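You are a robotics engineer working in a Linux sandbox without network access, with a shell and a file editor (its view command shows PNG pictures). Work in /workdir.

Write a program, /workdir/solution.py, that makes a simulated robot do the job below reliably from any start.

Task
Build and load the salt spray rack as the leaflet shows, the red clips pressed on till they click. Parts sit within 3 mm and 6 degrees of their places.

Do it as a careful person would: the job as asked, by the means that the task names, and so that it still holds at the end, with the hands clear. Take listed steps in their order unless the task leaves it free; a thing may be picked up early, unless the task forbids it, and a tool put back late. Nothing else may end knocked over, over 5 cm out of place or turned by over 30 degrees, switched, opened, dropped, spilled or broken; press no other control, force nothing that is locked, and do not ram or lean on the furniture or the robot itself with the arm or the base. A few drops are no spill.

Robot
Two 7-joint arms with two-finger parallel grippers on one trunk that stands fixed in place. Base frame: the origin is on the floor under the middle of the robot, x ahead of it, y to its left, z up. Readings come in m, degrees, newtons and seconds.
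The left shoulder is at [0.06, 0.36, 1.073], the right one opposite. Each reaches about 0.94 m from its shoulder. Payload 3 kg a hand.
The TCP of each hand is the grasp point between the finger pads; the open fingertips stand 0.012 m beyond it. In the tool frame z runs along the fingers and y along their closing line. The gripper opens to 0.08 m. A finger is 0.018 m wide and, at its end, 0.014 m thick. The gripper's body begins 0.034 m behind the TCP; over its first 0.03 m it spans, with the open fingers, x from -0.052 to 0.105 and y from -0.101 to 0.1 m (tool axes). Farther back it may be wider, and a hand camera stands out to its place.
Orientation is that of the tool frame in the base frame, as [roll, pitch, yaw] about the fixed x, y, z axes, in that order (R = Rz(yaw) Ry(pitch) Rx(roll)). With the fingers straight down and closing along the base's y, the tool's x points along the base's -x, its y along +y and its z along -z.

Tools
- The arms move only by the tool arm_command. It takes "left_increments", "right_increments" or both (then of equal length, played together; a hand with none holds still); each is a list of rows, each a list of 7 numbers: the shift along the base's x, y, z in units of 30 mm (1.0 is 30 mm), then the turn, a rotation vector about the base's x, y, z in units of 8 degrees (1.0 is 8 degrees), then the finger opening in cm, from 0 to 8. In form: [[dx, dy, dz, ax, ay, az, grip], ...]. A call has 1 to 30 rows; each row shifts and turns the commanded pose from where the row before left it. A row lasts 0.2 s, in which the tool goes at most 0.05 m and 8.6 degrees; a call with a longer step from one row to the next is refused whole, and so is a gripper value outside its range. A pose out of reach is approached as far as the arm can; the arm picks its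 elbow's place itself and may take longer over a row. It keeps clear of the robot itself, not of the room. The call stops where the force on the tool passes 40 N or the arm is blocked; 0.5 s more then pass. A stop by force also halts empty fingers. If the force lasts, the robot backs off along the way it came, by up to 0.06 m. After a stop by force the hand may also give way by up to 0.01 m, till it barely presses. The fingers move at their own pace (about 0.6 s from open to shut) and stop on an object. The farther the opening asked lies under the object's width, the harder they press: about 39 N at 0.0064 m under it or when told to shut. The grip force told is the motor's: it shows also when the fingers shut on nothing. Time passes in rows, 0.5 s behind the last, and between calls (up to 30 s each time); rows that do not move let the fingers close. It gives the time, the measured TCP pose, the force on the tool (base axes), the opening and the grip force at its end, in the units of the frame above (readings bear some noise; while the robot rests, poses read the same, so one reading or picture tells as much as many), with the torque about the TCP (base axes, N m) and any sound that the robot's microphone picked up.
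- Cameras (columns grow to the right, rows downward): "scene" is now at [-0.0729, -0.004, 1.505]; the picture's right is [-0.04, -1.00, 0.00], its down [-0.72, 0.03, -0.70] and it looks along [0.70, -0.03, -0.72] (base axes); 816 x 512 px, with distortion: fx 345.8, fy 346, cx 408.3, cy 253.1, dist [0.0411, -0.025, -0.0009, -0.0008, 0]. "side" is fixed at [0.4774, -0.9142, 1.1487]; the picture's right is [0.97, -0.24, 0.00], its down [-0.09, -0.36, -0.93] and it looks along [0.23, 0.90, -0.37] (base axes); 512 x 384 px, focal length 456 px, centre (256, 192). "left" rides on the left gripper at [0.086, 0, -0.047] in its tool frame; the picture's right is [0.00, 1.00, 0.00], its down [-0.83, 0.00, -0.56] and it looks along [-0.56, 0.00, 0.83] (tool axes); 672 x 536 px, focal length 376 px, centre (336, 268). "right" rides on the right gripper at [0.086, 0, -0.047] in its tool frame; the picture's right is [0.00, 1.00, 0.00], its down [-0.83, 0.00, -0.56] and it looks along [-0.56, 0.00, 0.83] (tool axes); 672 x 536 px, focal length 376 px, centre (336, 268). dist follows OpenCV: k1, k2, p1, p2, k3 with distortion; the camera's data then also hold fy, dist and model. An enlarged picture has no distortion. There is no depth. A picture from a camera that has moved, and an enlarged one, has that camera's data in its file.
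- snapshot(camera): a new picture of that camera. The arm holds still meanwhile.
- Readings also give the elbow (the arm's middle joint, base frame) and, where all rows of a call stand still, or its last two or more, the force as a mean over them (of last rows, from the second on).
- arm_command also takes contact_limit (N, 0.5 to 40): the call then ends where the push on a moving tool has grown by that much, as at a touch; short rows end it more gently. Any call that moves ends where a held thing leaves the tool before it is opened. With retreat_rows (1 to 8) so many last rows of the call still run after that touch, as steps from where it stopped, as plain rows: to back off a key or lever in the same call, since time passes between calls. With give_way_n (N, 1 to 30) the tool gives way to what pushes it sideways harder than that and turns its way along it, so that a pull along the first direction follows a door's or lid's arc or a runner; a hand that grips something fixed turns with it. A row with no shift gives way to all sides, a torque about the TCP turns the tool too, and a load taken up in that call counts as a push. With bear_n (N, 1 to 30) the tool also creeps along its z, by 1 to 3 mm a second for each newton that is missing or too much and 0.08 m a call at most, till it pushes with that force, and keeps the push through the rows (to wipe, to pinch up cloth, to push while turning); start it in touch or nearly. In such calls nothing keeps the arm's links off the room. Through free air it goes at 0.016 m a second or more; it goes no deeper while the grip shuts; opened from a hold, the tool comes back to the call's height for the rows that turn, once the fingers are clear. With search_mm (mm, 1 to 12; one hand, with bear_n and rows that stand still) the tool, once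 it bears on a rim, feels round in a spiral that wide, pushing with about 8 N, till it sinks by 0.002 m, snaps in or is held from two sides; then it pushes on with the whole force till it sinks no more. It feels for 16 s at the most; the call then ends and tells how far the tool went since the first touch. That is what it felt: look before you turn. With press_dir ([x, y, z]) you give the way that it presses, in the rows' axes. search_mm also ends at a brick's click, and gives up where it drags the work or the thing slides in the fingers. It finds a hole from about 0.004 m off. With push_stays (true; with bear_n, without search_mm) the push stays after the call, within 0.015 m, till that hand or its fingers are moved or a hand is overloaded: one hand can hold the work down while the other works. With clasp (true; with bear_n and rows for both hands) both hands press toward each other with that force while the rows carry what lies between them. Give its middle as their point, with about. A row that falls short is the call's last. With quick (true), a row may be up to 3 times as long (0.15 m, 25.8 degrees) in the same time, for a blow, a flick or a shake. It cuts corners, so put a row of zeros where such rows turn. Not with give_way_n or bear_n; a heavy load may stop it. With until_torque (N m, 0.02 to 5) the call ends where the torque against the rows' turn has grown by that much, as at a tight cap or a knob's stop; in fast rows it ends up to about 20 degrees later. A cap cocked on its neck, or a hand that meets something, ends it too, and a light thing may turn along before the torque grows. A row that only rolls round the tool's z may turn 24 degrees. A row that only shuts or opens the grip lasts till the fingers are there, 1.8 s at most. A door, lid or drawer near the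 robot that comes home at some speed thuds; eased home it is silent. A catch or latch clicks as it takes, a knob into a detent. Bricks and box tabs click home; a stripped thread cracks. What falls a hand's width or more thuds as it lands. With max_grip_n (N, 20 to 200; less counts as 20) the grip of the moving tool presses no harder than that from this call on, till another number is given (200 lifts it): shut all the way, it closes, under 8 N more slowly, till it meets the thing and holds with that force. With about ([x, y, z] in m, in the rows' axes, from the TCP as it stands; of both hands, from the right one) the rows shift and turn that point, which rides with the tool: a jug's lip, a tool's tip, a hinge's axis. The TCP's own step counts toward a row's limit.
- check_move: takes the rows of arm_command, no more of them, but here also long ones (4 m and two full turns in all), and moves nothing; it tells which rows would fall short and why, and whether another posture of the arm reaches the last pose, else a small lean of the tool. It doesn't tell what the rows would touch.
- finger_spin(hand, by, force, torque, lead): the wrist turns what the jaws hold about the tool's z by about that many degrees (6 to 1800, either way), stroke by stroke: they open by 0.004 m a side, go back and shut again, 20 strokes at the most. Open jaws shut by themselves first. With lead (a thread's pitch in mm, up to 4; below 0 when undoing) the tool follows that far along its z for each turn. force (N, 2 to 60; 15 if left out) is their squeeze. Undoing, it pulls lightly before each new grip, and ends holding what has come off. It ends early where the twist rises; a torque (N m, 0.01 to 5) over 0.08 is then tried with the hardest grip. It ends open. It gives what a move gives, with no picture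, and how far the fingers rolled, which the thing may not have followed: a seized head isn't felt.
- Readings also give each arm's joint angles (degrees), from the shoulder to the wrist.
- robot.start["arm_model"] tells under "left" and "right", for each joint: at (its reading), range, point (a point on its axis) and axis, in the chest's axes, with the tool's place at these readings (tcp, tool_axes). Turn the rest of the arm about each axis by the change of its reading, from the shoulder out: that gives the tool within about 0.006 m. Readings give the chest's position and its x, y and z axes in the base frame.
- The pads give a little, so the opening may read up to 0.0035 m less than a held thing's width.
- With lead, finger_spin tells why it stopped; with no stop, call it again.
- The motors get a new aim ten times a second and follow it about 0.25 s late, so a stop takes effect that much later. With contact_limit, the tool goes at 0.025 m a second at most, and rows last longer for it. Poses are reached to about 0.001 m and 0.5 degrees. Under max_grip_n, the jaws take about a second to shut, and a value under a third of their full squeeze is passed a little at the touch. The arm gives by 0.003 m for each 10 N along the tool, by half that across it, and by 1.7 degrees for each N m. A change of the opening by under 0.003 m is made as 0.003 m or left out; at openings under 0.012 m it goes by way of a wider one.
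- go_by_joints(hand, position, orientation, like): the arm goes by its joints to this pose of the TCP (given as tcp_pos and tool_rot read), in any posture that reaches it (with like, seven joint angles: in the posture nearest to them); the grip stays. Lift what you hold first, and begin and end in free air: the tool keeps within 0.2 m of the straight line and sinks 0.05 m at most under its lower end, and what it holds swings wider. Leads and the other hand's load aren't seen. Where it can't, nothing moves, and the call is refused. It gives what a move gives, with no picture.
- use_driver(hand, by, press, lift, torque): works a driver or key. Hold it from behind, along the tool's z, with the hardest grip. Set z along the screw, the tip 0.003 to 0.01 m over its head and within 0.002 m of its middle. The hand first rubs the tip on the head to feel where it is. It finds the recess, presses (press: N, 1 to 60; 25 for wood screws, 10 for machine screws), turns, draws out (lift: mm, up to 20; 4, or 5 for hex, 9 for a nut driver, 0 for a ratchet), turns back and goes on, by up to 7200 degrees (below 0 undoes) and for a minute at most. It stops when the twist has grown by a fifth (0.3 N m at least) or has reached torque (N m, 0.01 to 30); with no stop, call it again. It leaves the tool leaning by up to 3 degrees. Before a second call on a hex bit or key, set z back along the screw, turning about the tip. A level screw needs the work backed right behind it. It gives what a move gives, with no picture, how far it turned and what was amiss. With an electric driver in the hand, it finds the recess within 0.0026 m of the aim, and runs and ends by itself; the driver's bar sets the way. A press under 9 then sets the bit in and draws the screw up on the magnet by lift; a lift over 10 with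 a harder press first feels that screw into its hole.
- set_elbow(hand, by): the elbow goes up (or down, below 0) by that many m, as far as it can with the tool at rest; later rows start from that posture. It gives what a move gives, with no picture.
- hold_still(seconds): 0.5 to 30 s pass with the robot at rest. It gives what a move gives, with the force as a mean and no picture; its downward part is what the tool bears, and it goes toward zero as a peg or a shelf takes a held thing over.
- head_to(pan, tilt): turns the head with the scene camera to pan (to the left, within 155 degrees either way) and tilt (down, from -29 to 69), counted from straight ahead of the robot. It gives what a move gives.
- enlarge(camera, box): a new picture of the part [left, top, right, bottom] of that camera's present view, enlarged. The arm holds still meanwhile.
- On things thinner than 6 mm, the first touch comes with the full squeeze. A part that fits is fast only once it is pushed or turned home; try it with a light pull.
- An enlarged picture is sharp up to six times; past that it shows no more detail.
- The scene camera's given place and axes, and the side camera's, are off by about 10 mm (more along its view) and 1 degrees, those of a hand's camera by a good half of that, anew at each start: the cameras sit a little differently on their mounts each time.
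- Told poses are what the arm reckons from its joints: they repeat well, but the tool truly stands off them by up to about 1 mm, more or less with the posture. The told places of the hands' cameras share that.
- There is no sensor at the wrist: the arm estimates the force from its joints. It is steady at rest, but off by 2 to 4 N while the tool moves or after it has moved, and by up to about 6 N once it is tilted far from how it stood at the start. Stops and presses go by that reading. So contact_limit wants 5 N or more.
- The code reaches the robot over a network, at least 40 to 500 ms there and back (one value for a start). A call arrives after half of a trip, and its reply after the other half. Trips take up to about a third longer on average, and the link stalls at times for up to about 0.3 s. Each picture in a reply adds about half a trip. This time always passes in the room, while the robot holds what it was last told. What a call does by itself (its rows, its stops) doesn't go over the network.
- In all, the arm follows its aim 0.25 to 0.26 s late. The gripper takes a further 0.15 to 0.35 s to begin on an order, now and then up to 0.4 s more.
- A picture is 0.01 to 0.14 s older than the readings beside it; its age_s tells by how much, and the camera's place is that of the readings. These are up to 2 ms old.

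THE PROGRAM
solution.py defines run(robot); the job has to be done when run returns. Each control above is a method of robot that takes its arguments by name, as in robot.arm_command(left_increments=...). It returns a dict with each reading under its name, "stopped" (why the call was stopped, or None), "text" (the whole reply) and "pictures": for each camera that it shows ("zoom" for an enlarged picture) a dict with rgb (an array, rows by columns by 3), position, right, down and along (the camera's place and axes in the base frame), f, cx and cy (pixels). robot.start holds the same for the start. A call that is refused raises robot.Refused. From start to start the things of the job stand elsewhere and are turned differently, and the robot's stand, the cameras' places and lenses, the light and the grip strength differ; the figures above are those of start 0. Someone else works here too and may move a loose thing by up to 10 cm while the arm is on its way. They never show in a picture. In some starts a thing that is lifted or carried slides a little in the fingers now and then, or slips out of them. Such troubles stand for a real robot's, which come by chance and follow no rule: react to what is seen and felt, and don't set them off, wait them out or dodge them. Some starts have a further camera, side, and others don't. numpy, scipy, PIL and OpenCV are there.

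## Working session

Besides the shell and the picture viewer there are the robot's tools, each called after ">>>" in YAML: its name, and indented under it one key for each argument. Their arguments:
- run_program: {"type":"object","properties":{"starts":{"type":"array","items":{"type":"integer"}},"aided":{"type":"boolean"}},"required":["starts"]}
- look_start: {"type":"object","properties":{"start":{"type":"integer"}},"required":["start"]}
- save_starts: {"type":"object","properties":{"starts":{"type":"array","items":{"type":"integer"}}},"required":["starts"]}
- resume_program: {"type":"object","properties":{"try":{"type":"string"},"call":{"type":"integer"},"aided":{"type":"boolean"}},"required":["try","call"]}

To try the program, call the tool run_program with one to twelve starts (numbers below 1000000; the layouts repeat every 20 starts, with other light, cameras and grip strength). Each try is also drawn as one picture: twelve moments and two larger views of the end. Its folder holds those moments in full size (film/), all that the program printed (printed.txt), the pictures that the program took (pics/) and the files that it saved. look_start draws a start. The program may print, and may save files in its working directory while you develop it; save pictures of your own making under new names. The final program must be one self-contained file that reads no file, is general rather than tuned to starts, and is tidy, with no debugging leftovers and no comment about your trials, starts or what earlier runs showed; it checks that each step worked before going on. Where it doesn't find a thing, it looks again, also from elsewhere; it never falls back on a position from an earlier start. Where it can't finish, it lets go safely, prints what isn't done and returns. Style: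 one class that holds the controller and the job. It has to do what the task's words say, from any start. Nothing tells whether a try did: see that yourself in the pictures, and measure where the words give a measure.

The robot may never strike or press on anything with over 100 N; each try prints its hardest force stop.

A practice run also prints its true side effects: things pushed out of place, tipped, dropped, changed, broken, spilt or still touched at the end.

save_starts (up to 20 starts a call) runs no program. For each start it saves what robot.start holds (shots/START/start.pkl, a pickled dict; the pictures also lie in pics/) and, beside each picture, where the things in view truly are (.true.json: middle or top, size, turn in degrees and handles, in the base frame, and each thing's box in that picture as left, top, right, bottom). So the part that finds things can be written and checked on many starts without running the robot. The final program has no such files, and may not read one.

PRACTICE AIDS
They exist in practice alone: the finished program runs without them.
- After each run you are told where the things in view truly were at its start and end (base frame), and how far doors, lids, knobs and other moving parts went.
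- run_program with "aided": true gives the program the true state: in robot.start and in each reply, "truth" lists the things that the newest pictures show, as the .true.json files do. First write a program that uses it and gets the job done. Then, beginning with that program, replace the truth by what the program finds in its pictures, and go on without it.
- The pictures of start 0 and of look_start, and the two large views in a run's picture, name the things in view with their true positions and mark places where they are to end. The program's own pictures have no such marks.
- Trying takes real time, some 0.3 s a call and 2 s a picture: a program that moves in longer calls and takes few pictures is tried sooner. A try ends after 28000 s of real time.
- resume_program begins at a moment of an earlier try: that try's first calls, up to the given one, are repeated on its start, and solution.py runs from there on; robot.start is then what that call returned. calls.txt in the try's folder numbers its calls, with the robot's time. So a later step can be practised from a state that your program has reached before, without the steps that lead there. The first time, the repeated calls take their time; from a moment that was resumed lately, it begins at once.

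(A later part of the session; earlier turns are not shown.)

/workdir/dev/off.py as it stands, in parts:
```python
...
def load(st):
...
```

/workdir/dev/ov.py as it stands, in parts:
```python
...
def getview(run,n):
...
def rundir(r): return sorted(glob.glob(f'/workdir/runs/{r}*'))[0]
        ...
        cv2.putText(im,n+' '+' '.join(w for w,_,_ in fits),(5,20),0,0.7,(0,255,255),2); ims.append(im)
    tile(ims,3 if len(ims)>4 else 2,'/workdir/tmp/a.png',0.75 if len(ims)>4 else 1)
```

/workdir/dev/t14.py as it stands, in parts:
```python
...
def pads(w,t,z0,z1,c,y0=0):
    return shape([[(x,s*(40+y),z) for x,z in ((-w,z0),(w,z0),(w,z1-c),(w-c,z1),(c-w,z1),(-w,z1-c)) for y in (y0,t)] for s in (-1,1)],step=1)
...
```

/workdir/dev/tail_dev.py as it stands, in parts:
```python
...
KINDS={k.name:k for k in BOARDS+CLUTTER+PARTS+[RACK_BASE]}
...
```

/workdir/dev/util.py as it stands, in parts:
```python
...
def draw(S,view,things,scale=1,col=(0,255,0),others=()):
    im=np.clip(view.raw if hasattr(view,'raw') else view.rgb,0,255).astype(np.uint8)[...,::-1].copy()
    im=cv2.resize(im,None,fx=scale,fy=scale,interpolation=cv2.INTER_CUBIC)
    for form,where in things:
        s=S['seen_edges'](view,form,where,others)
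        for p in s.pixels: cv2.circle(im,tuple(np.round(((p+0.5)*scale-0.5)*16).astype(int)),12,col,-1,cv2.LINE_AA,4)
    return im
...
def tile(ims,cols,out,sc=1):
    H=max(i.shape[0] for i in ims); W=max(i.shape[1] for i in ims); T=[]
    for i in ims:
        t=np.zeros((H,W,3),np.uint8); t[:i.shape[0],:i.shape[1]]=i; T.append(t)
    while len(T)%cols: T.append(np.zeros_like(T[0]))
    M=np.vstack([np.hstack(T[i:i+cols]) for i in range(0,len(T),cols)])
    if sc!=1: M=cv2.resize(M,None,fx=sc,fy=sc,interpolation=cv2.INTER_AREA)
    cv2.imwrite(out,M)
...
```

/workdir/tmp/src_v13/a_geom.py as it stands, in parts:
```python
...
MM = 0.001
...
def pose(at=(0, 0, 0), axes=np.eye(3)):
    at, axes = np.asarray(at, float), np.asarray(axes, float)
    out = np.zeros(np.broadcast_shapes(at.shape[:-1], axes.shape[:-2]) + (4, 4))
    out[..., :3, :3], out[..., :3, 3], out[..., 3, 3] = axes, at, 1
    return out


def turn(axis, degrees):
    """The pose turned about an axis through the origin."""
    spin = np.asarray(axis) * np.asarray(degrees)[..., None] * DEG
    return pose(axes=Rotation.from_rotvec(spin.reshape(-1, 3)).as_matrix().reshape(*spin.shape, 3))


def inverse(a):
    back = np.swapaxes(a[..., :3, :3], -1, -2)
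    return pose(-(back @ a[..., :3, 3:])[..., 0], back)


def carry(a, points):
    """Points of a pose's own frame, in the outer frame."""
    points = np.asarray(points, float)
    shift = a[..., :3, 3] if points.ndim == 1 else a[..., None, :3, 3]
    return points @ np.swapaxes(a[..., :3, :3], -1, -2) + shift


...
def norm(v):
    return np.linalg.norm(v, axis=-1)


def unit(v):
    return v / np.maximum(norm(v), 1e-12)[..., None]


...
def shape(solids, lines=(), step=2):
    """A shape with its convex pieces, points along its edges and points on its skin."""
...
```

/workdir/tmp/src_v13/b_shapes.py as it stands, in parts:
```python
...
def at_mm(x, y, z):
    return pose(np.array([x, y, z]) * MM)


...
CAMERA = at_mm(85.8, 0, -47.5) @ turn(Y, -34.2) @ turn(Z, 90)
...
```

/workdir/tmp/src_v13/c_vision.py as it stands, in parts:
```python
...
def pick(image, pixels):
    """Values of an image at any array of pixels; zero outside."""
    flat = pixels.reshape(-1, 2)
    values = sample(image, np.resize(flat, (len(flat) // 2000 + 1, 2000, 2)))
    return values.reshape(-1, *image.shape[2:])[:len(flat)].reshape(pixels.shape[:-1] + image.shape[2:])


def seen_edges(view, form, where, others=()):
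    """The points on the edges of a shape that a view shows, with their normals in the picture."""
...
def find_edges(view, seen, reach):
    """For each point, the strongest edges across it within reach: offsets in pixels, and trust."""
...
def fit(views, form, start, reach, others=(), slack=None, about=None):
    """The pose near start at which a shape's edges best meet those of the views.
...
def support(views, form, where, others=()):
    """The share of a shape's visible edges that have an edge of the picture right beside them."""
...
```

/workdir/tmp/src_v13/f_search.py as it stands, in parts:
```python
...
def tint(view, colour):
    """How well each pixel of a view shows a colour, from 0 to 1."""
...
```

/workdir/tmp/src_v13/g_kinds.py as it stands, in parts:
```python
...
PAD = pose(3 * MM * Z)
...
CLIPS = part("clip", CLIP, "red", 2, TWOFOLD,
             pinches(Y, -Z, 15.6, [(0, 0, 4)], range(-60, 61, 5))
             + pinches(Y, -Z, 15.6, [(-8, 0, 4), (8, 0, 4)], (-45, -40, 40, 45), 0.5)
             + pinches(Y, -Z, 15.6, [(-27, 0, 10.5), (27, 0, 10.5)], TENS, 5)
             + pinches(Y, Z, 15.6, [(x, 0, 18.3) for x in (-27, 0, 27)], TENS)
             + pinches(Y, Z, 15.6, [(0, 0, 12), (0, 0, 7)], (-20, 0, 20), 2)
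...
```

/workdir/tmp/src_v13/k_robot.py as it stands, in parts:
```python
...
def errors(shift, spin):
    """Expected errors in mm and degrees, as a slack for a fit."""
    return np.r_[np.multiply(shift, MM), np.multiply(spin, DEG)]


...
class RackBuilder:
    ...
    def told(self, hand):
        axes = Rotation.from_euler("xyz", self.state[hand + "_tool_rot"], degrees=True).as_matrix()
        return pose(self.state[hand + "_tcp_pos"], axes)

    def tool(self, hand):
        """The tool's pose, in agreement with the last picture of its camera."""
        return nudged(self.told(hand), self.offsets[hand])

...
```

```bash
cd /workdir; sed -n 1,201p src/a_geom.py
```

```text
"""Builds and loads the salt spray rack as its leaflet shows.

Every part is known by its shape. The hand cameras find each part and measure its pose by fitting
the shape's edges to the pictures. A planner picks the hand and the grip that can take the part
from where it lies to its place; where no single grip can, it puts the part down in between.
"""
from contextlib import suppress
from itertools import chain, islice, product
from types import SimpleNamespace as Record

import cv2
import numpy as np
from scipy import ndimage
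from scipy.optimize import linear_sum_assignment
from scipy.spatial import ConvexHull
from scipy.spatial.transform import Rotation

MM = 0.001
DEG = np.pi / 180
X, Y, Z = np.eye(3)
HANDS = ("left", "right")
RANDOM = np.random.default_rng(0)


# ---------------------------------------------------------------------------------------------
# Poses: 4 x 4 matrices, single or stacked
# ---------------------------------------------------------------------------------------------

def pose(at=(0, 0, 0), axes=np.eye(3)):
    at, axes = np.asarray(at, float), np.asarray(axes, float)
    out = np.zeros(np.broadcast_shapes(at.shape[:-1], axes.shape[:-2]) + (4, 4))
    out[..., :3, :3], out[..., :3, 3], out[..., 3, 3] = axes, at, 1
    return out


def turn(axis, degrees):
    """The pose turned about an axis through the origin."""
    spin = np.asarray(axis) * np.asarray(degrees)[..., None] * DEG
    return pose(axes=Rotation.from_rotvec(spin.reshape(-1, 3)).as_matrix().reshape(*spin.shape, 3))


def inverse(a):
    back = np.swapaxes(a[..., :3, :3], -1, -2)
    return pose(-(back @ a[..., :3, 3:])[..., 0], back)


def carry(a, points):
    """Points of a pose's own frame, in the outer frame."""
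    points = np.asarray(points, float)
    shift = a[..., :3, 3] if points.ndim == 1 else a[..., None, :3, 3]
    return points @ np.swapaxes(a[..., :3, :3], -1, -2) + shift


def nudged(a, step):
    """A pose shifted by step[:3] and turned about its origin by step[3:], in the outer axes."""
    return pose(a[:3, 3] + step[:3], (Rotation.from_rotvec(step[3:]) * Rotation.from_matrix(a[:3, :3])).as_matrix())


def between(a, b):
    """The step that nudges pose a into pose b."""
    spin = Rotation.from_matrix(b[..., :3, :3] @ np.swapaxes(a[..., :3, :3], -1, -2)).as_rotvec()
    return np.concatenate([b[..., :3, 3] - a[..., :3, 3], spin], -1)


def norm(v):
    return np.linalg.norm(v, axis=-1)


def unit(v):
    return v / np.maximum(norm(v), 1e-12)[..., None]


# ---------------------------------------------------------------------------------------------
# Shapes: unions of convex pieces, given in mm
# ---------------------------------------------------------------------------------------------

def box(x, y, z):
    """Corners of a box; each side is a (low, high) pair, or one size about zero."""
    sides = [(-s / 2, s / 2) if np.isscalar(s) else s for s in (x, y, z)]
    return np.array(list(product(*sides)), float)


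def lathe(profile, sides=32, at=(0, 0)):
    """Corners of a body turned about z from (radius, z) pairs."""
    a = np.arange(sides) * 2 * np.pi / sides
    return np.array([(at[0] + r * c, at[1] + r * s, z) for r, z in profile
                     for c, s in zip(np.cos(a), np.sin(a))])


def outline(corners, facing):
    """A closed line drawn on a face: the rim of a hole or of a label."""
    corners = np.asarray(corners, float) * MM
    return [(a, b, facing, facing) for a, b in zip(corners, np.roll(corners, -1, 0))]


def convex_piece(corners):
    points = np.asarray(corners, float) * MM
    hull = ConvexHull(points)
    edges = []
    for i, face in enumerate(hull.simplices):
        for k, j in enumerate(hull.neighbors[i]):
            n1, n2 = hull.equations[i, :3], hull.equations[j, :3]
            if i < j and n1 @ n2 < 0.9999:
                edges.append((*points[np.delete(face, k)], n1, n2))
    planes = np.unique(hull.equations.round(7), axis=0)
    return Record(normals=planes[:, :3], offsets=planes[:, 3], edges=edges, faces=points[hull.simplices],
                  low=points.min(0), high=points.max(0))


def depth_outside(pieces, points, reach):
    """How far points lie outside some convex pieces (below zero: inside), up to reach."""
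    out = np.full(len(points), reach)
    for piece in pieces:
        near = np.flatnonzero(((points > piece.low - reach) & (points < piece.high + reach)).all(1))
        out[near] = np.minimum(out[near], (points[near] @ piece.normals.T + piece.offsets).max(1))
    return out


def edge_points(lines, pieces, step):
    """Points along those lines that are not buried in some pieces, with the faces beside them."""
    rows = []
    for a, b, n1, n2 in lines:
        count = max(1, round(norm(b - a) / (step * MM)))
        rows += [(a + (b - a) * (i + 0.5) / count, unit(b - a), n1, n2) for i in range(count)]
    at, along, n1, n2 = np.array(rows).transpose(1, 0, 2)
    bend = (n1 * n2).sum(1)
    across = unit(n1 - bend[:, None] * n2), unit(n2 - bend[:, None] * n1)
    probes = n1 - across[1], n2 - across[0], n1 + across[1], n2 + across[0]
    bare = np.all([depth_outside(pieces, at + 0.1 * MM * p, MM) > 0 for p in probes], 0)
    return Record(at=at[bare], along=along[bare], n1=n1[bare], n2=n2[bare],
                  sharp=((bend < 0.85) | (bend > 0.99995))[bare])


def shape(solids, lines=(), step=2):
    """A shape with its convex pieces, points along its edges and points on its skin."""
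    pieces = [convex_piece(s) for s in solids]
    edges = edge_points([e for p in pieces for e in p.edges] + list(lines), pieces, step)
    faces = np.concatenate([p.faces for p in pieces])
    area = norm(np.cross(faces[:, 1] - faces[:, 0], faces[:, 2] - faces[:, 0])) / 2
    random = np.random.default_rng(0)
    chosen = random.choice(len(faces), 600, p=area / area.sum())
    skin = np.einsum("nk,nkd->nd", random.dirichlet((1, 1, 1), len(chosen)), faces[chosen])
    skin = skin[depth_outside(pieces, skin, MM) > -0.01 * MM]
    corners = np.concatenate(solids) * MM
    return Record(pieces=pieces, edges=edges, skin=skin, corners=corners[ConvexHull(corners).vertices],
                  low=corners.min(0), high=corners.max(0), step=step * MM)


def assembly(things, frame):
    """Some things as one rigid shape in a frame, as far as a fit needs it."""
    pieces, edges = [], []
    for thing in things:
        where, own = inverse(frame) @ thing.pose, thing.shape.edges
        for piece in thing.shape.pieces:
            corners, normals = carry(where, piece.faces.reshape(-1, 3)), piece.normals @ where[:3, :3].T
            pieces.append(Record(normals=normals, offsets=piece.offsets - normals @ where[:3, 3],
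                                 low=corners.min(0), high=corners.max(0)))
        edges.append([carry(where, own.at), *(a @ where[:3, :3].T for a in (own.along, own.n1, own.n2)), own.sharp])
    at, along, n1, n2, sharp = map(np.concatenate, zip(*edges))
    return Record(pieces=pieces, edges=Record(at=at, along=along, n1=n1, n2=n2, sharp=sharp))


def lowest(form, where):
    return carry(where, form.corners)[..., 2].min(-1)


def middle_of(thing):
    return carry(thing.pose, (thing.shape.low + thing.shape.high) / 2)


def gaps(points, things, reach):
    """How far each point stays from the nearest of some things, up to reach."""
    flat = points.reshape(-1, 3)
    out = np.full(len(flat), reach)
    for thing in things:
        ends = carry(thing.pose, thing.shape.corners)
        near = np.flatnonzero(((flat > ends.min(0) - reach) & (flat < ends.max(0) + reach)).all(1))
        if len(near):
            local = carry(inverse(thing.pose), flat[near])
            out[near] = np.minimum(out[near], depth_outside(thing.shape.pieces, local, reach))
    return out.reshape(points.shape[:-1])


def hidden(points, eye, things, grow):
    """Which points have one of the things, grown a little, between them and the eye."""
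    out = np.zeros(len(points), bool)
    for thing in things:
        back = inverse(thing.pose)
        local, origin = carry(back, points), carry(back, eye)
        rays = unit(local - origin)
        for piece in thing.shape.pieces:
            middle = (piece.low + piece.high) / 2 - origin
            radius = norm(piece.high - piece.low) / 2 + 2 * abs(grow)
            near = np.flatnonzero(~out & (middle @ middle - (rays @ middle) ** 2 < radius ** 2))
            if len(near):
                a = local[near] @ piece.normals.T + piece.offsets - grow
                b = piece.normals @ origin + piece.offsets - grow
                t = a / np.where(a == b, 1e-12, a - b)
                enter, leave = np.where(a >= b, t, 0).max(1), np.where(a < b, t, 1).min(1)
                out[near] = enter < leave
    return out
```

```bash
cd /workdir/dev; export OMP_NUM_THREADS=1; cat > t57.py <<'EOF'
"""held fits: colour agreement"""
from ck import *
def cshare(view,kind,where,others=()):
    seen=seen_edges(view,kind.shape,where,others)
    if len(seen.at)<6: return 0,0,0
    T=tint(view,kind.colour); d=np.maximum(3,0.9*MM*seen.scale)[:,None]*seen.normal
    a,b=pick(T,seen.pixels+d),pick(T,seen.pixels-d)
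    off,_=find_edges(view,seen,1.5*MM); w=np.where(seen.rim,1,0.4); hit=np.abs(off).min(1)<np.maximum(0.7*MM*seen.scale,1.2)
    return w@(hit*np.maximum(a,b))/(w.sum()+10), w@np.maximum(a,b)/w.sum(), w.sum()
if __name__=='__main__':
  rows={}
  for name in sys.argv[1:]:
    for run in sorted(glob.glob(f'/workdir/runs/{name}*')):
      for f in sorted(glob.glob(run+'/v*.fits'),key=lambda f:int(os.path.basename(f)[1:-5])):
        n=int(os.path.basename(f)[1:-5]); fits=[]
        with open(f,'rb') as h:
            while True:
                try: fits.append(pickle.load(h))
                except EOFError: break
        for w,k,p in fits:
            if w!='held': continue
            v=getview(run,n)[0]; s=support([v],KINDS[k].shape,p); c=cshare(v,KINDS[k],p)
            rows.setdefault(k,[]).append((run.split('/')[-1],n,s,*c))
  pickle.dump(rows,open('/workdir/tmp/held_%s.pkl'%sys.argv[1],'wb'))
  for k,r in rows.items():
    a=np.array([x[2:] for x in r]); print(k,len(r),'share',np.percentile(a[:,0],(2,10,50,90)).round(2),'cshare',np.percentile(a[:,1],(2,10,50,90)).round(2),'col',np.percentile(a[:,2],(2,10,50,90)).round(2),'n',np.percentile(a[:,3],(2,10,50,90)).round(0))
EOF
(timeout 560 python t57.py 036 037 > ../tmp/o1.txt 2>&1 &) ; timeout 560 python t57.py 040 031 > ../tmp/o2.txt 2>&1; sleep 8; cat ../tmp/o1.txt ../tmp/o2.txt
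```

```text
cheek 65 share [0.78 0.84 0.93 0.95] cshare [0.43 0.71 0.9  0.95] col [0.46 0.79 0.98 1.  ] n [ 77.  98. 172. 231.]
bar 72 share [0.81 0.86 0.91 0.94] cshare [0.04 0.15 0.56 0.84] col [0.05 0.19 0.61 0.92] n [ 63.  86. 121. 162.]
clip 119 share [0.69 0.78 0.85 0.91] cshare [0.53 0.6  0.8  0.91] col [0.65 0.75 0.97 1.  ] n [ 38.  51.  68. 111.]
zinc bolt 60 share [0.61 0.72 0.85 0.89] cshare [0.57 0.68 0.81 0.88] col [0.82 0.87 0.99 1.  ] n [ 51.  87. 103. 108.]
yellow bolt 60 share [0.66 0.72 0.87 0.89] cshare [0.57 0.63 0.79 0.88] col [0.73 0.8  0.95 1.  ] n [ 49.  60.  96. 105.]
black bolt 54 share [0.66 0.77 0.85 0.89] cshare [0.47 0.64 0.75 0.85] col [0.65 0.77 0.89 1.  ] n [ 41.  71. 105. 107.]
panel 22 share [0.61 0.66 0.89 0.91] cshare [0.57 0.66 0.87 0.91] col [0.8  0.87 1.   1.  ] n [ 79. 103. 106. 107.]
collector 26 share [0.84 0.84 0.88 0.9 ] cshare [0.4  0.44 0.82 0.87] col [0.45 0.51 0.94 0.99] n [ 65.  80.  90. 122.]
funnel 30 share [0.81 0.83 0.85 0.9 ] cshare [0.66 0.71 0.82 0.86] col [0.74 0.82 0.96 1.  ] n [ 66.  75. 135. 176.]
cheek 60 share [0.85 0.86 0.94 0.95] cshare [0.55 0.75 0.88 0.94] col [0.6 0.8 1.  1. ] n [ 70.  78. 173. 241.]
bar 66 share [0.79 0.85 0.91 0.93] cshare [0.06 0.15 0.56 0.85] col [0.07 0.16 0.62 0.93] n [ 46.  84. 119. 154.]
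clip 147 share [0.66 0.74 0.86 0.91] cshare [0.43 0.61 0.8  0.91] col [0.62 0.71 0.96 1.  ] n [ 39.  52.  77. 130.]
zinc bolt 71 share [0.46 0.64 0.83 0.89] cshare [0.29 0.42 0.8  0.88] col [0.42 0.69 0.98 1.  ] n [ 31.  33. 101. 107.]
yellow bolt 58 share [0.63 0.77 0.88 0.9 ] cshare [0.58 0.68 0.84 0.89] col [0.77 0.85 0.98 1.  ] n [ 42.  93.  97. 104.]
black bolt 58 share [0.65 0.8  0.86 0.9 ] cshare [0.56 0.6  0.76 0.88] col [0.68 0.74 0.88 1.  ] n [ 41.  95. 104. 107.]
panel 26 share [0.61 0.65 0.89 0.91] cshare [0.52 0.6  0.89 0.91] col [0.66 0.84 1.   1.  ] n [102. 103. 106. 107.]
collector 37 share [0.67 0.84 0.89 0.92] cshare [0.29 0.58 0.81 0.87] col [0.5  0.64 0.92 0.98] n [ 63.  80.  91. 117.]
funnel 26 share [0.86 0.88 0.9  0.92] cshare [0.6  0.69 0.83 0.88] col [0.66 0.75 0.92 0.99] n [141. 142. 167. 188.]
```

```bash
cd /workdir/dev; export OMP_NUM_THREADS=1; cat > t58.py <<'EOF'
from t57 import *
rows=[r for f in ('036','040') for r in pickle.load(open(f'/workdir/tmp/held_{f}.pkl','rb'))[sys.argv[1]]]
sel=[r for r in rows if r[2]<float(sys.argv[2])]; print(len(sel),len(rows)); ims=[]
for r in sel[:30]:
    v,d,things,fits=getview(rundir(r[0]),r[1]); k,p=[(k,p) for w,k,p in fits if w=='held'][0]
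    im=draw(S,v,[(KINDS[k].shape,p)])[290:536,200:470].copy(); cv2.putText(im,'%s:%d %.2f %.2f'%(r[0][-3:],r[1],r[2],r[3]),(3,15),0,0.5,(0,255,255),1); ims.append(im)
tile(ims,6,'/workdir/tmp/a.png',1)
EOF
python t58.py clip 0.76
```

```text
27 266
```

View /workdir/tmp/a.png

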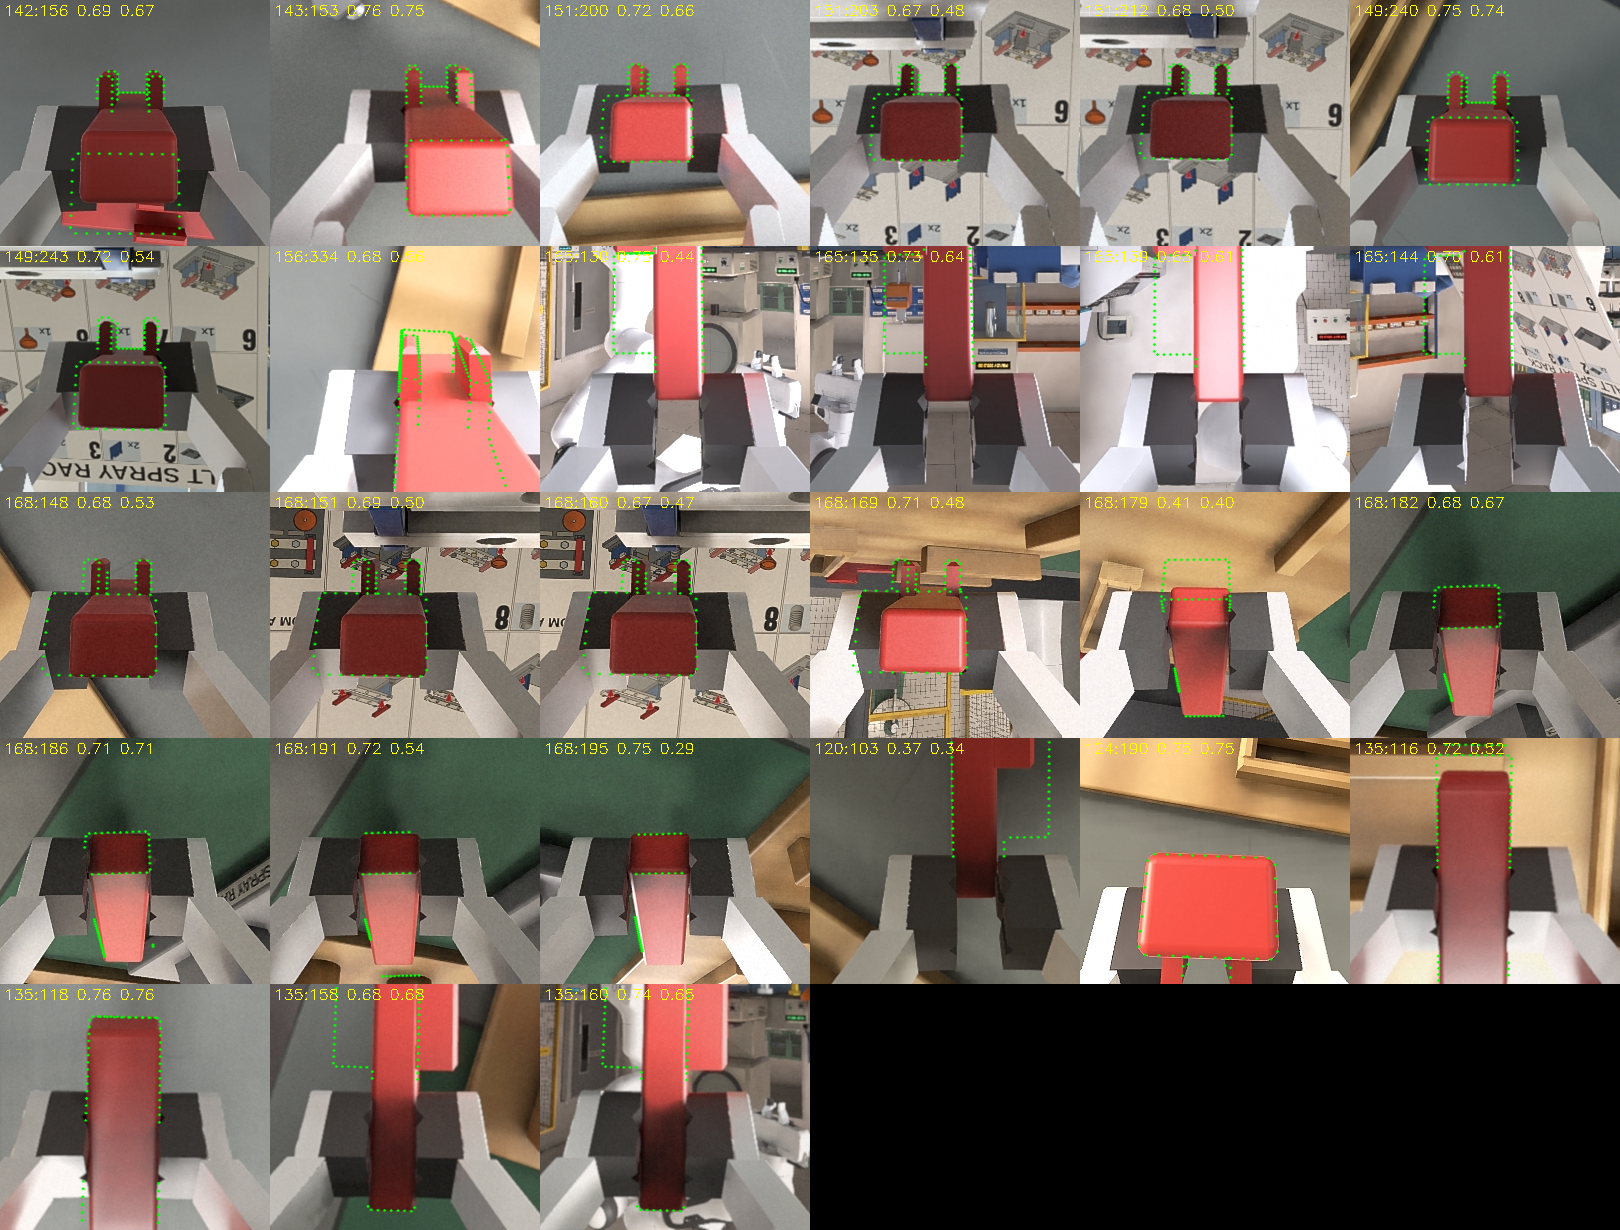

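```bash
cd /workdir/dev; export OMP_NUM_THREADS=1; cat > t59.py <<'EOF'
"""held fits, new method"""
from t57 import *
import time
def only(view, colour):
    near = cv2.dilate(tint(view, colour), np.ones((7, 7), np.uint8))
    return Record(**{**vars(view), "slant": view.slant * np.minimum(2*near,1)[..., None]})
def measure(view,kind,tool,before,others,pen=10):
    view=only(view,kind.colour); form=kind.shape; pads=tool@PAD
    where,share=fit([view], form, tool @ before, 3 * MM, others, errors((0.2, 0.2, 0.2), (1, 2, 1)), pads); s0=share
    if share<0.75:
        slips = [pose(a * d * MM) for a in (X, Z) for d in (-6, 6, -13, 13)] + list(turn(Y, [0, -10, 10, -25, 25]))
        starts=[pads @ slip @ inverse(PAD) @ before for slip in slips]
        spot, sight = carry(inverse(tool @ before), pads[:3, 3]), unit(pads[:3, 3] - view.camera[:3, 3])
        starts+=[tool@before@pose(X*d*MM) for d in (-27,-20,-13,-6,6,13,20,27)]
        starts+=[tool@before@at_mm(0,0,14.5)@turn(X,180)@at_mm(0,0,-14.5)]
        least, slack = max(share + 0.1, 0.62), errors((2, 0.3, 2), (1, 6, 1))
        for i,start in enumerate(starts):
            slid = fit([view], form, start, 5 * MM, others, slack, pads)
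            credit = slid[1] - pen * max(abs((carry(slid[0], spot) - pads[:3, 3]) @ sight) - 2 * MM, 0)
            if credit > least: (where, share), least = slid, credit
    return where,share,s0
if __name__=='__main__':
  name=sys.argv[1]; kind=KINDS[name]
  rows=[r for f in sys.argv[2:] for r in pickle.load(open(f'/workdir/tmp/held_{f}.pkl','rb'))[name]]; ims=[]; out=[]
  for r in rows:
    v,d,things,fits=getview(rundir(r[0]),r[1]); p=[p for w,k,p in fits if w=='held'][0]; tool=v.told@inverse(CAMERA)
    own=min([t for t in things if t.kind is kind and t.seat is None],key=lambda t:0); others=[t for t in things if t.kind is not kind or t.seat is not None]
    where,share,s0=measure(v,kind,tool,d['held'],others); dev=norm(carry(where,kind.shape.corners)-carry(p,kind.shape.corners)).max()/MM; out.append((r[2],share,dev))
    if dev>1.5 or share<0.66:
        im=draw(S,v,[(kind.shape,where)])[236:536,186:486].copy(); cv2.putText(im,'%s:%d %.2f>%.2f>%.2f d%.0f'%(r[0][-3:],r[1],r[2],s0,share,dev),(3,15),0,0.5,(0,255,255),1); ims.append(im)
  out=np.array(out); print(len(ims),len(out),np.percentile(out[:,:2],(2,10,50,90),axis=0).round(2).T)
  tile(ims[:36],6,'/workdir/tmp/a.png',0.85)
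EOF
time python t59.py clip 036 040
```

```text
39 266 [[0.68 0.76 0.86 0.91]
 [0.64 0.73 0.85 0.91]]
real	0m33.569s
user	0m33.177s
sys	0m0.286s
```

View /workdir/tmp/a.png

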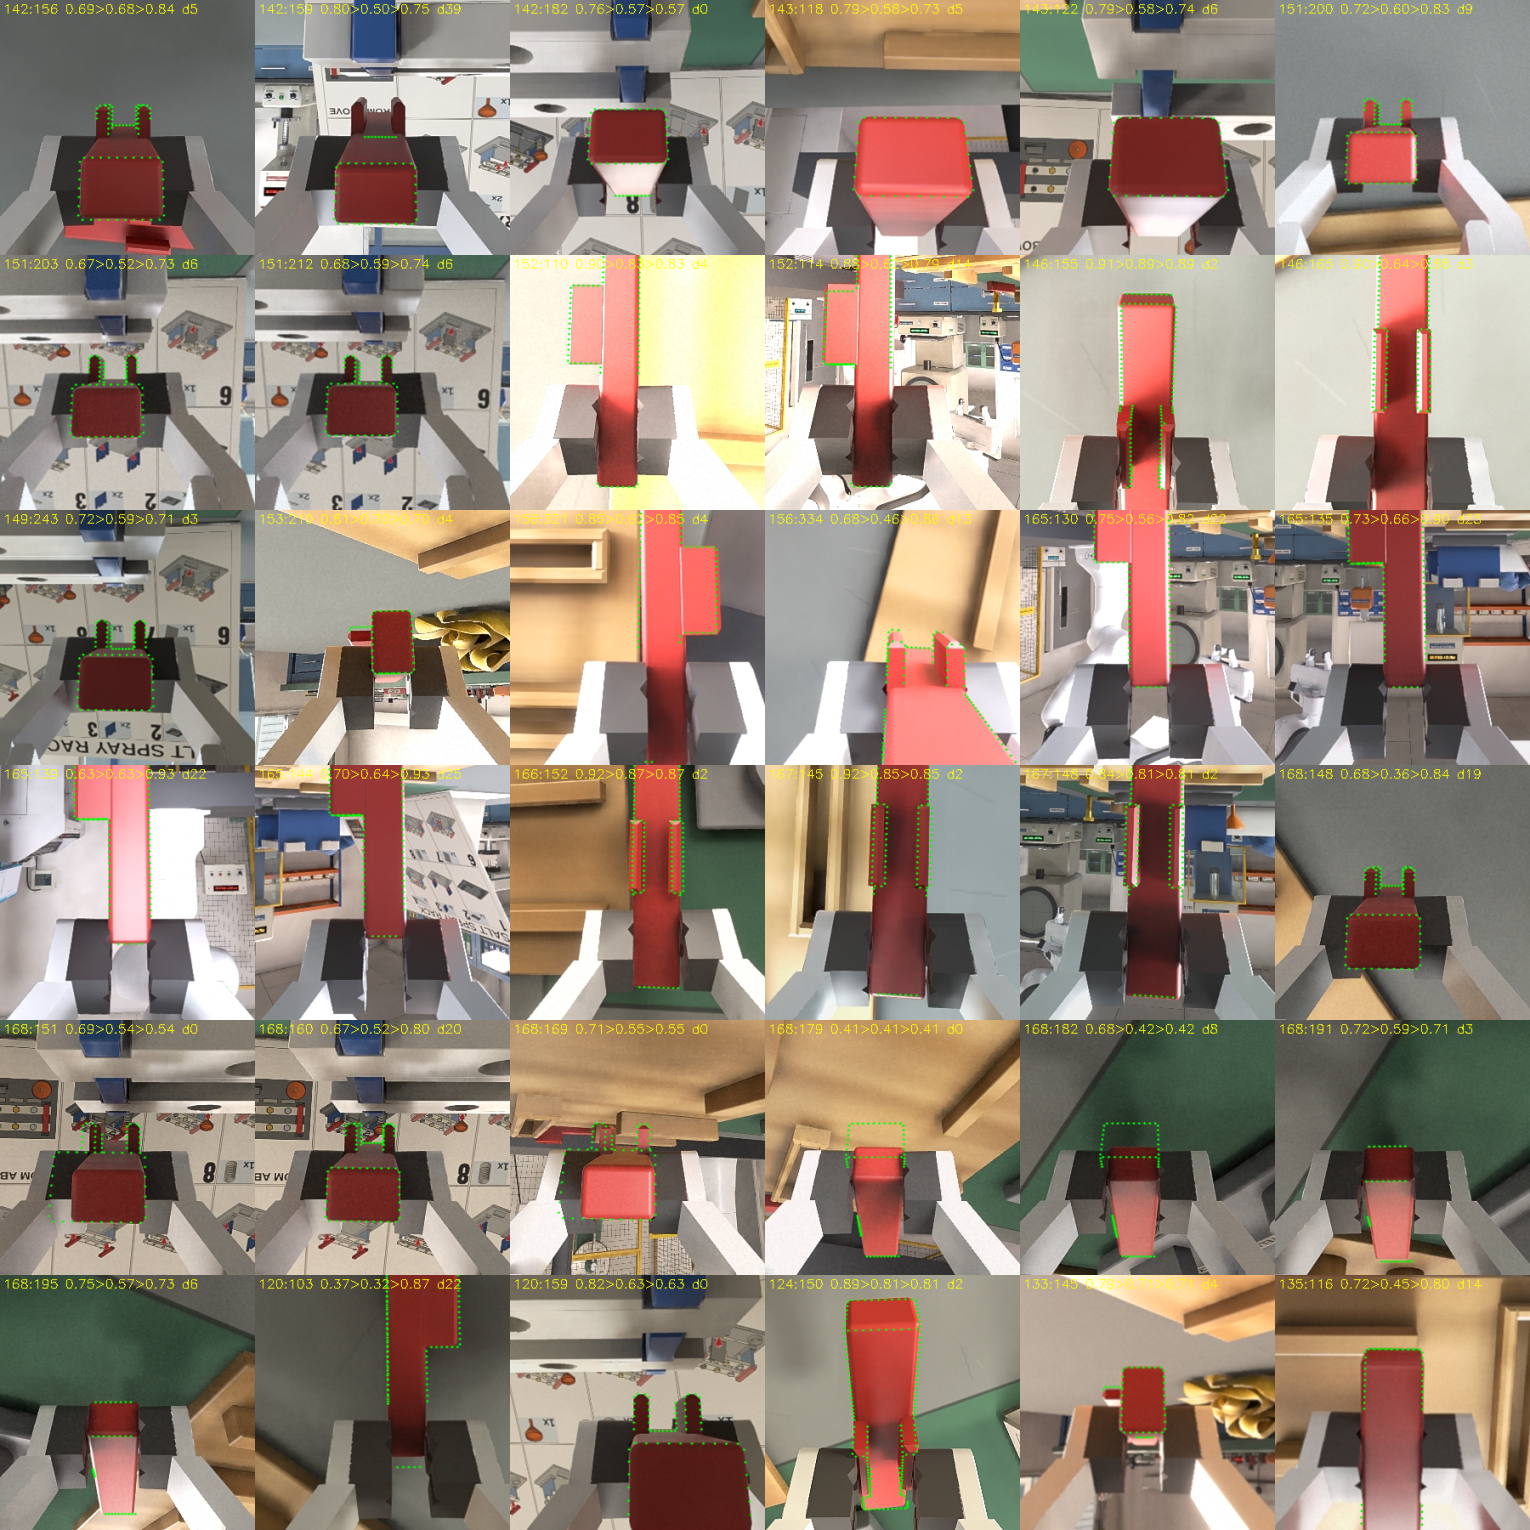

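```bash
cd /workdir/dev; export OMP_NUM_THREADS=1; cat > t59.py <<'EOF'
"""held fits, new method"""
from t57 import *
import time
def only(view, colour):
    near = cv2.dilate(tint(view, colour), np.ones((7, 7), np.uint8))
    return Record(**{**vars(view), "slant": view.slant * np.minimum(2*near,1)[..., None]})
def measure(view,kind,tool,before,others,first,pen=10):
    clear=only(view,kind.colour); form=kind.shape; pads=tool@PAD
    where,share=max([fit([view], form, tool @ before, 3 * MM, others, errors((0.2, 0.2, 0.2), (1, 2, 1)), pads)],key=lambda f:f[1]); s0=share
    if share<0.8:
        slips = [pose(a * d * MM) for a in (X, Z) for d in (-6, 6, -13, 13)] + list(turn(Y, [0, -10, 10, -25, 25]))
        starts=[pads @ slip @ inverse(PAD) @ before for slip in slips]
        spot, sight = carry(inverse(tool @ before), pads[:3, 3]), unit(pads[:3, 3] - view.camera[:3, 3])
        if kind is CLIPS:
            starts+=[tool@before@pose(X*d*MM) for d in (-27,-20,-13,-6,6,13,20,27)]
            starts+=[tool@before@at_mm(0,0,14.5)@turn(X,180)@at_mm(0,0,-14.5)]
        least, slack = max((share+support([clear],form,where,others))/2 + 0.1, 0.62), errors((2, 0.3, 2), (1, 6, 1))
        for i,start in enumerate(starts):
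            slid,cs = fit([clear], form, start, 5 * MM, others, slack, pads); ps=support([view],form,slid,others)
            credit = (cs+ps)/2 - pen * max(abs((carry(slid, spot) - pads[:3, 3]) @ sight) - 2 * MM, 0)
            if credit > least: where, share, least = slid, ps, credit
    return where,share,s0
if __name__=='__main__':
  name=sys.argv[1]; kind=KINDS[name]
  rows=[r for f in sys.argv[2:] for r in pickle.load(open(f'/workdir/tmp/held_{f}.pkl','rb'))[name]]; ims=[]; out=[]
  for r in rows:
    v,d,things,fits=getview(rundir(r[0]),r[1]); p=[p for w,k,p in fits if w=='held'][0]; tool=v.told@inverse(CAMERA)
    others=[t for t in things if t.kind is not kind or t.seat is not None]
    where,share,s0=measure(v,kind,tool,d['held'],others,p); dev=norm(carry(where,kind.shape.corners)-carry(p,kind.shape.corners)).max()/MM; out.append((r[2],share,dev))
    if dev>2.5 or share<0.75:
        im=draw(S,v,[(kind.shape,where)])[236:536,186:486].copy(); cv2.putText(im,'%s:%d %.2f>%.2f>%.2f d%.0f'%(r[0][-3:],r[1],r[2],s0,share,dev),(3,15),0,0.5,(0,255,255),1); ims.append(im)
  out=np.array(out); print(len(ims),len(out),np.percentile(out[:,:2],(2,10,50,90),axis=0).round(2).T)
  tile(ims[:36],6,'/workdir/tmp/a.png',0.85)
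EOF
python ov.py 040_start168 144 175; cp ../tmp/a.png ../tmp/b.png; python t59.py clip 036 040
```

```text
26 266 [[0.68 0.76 0.86 0.91]
 [0.72 0.79 0.86 0.91]]
```

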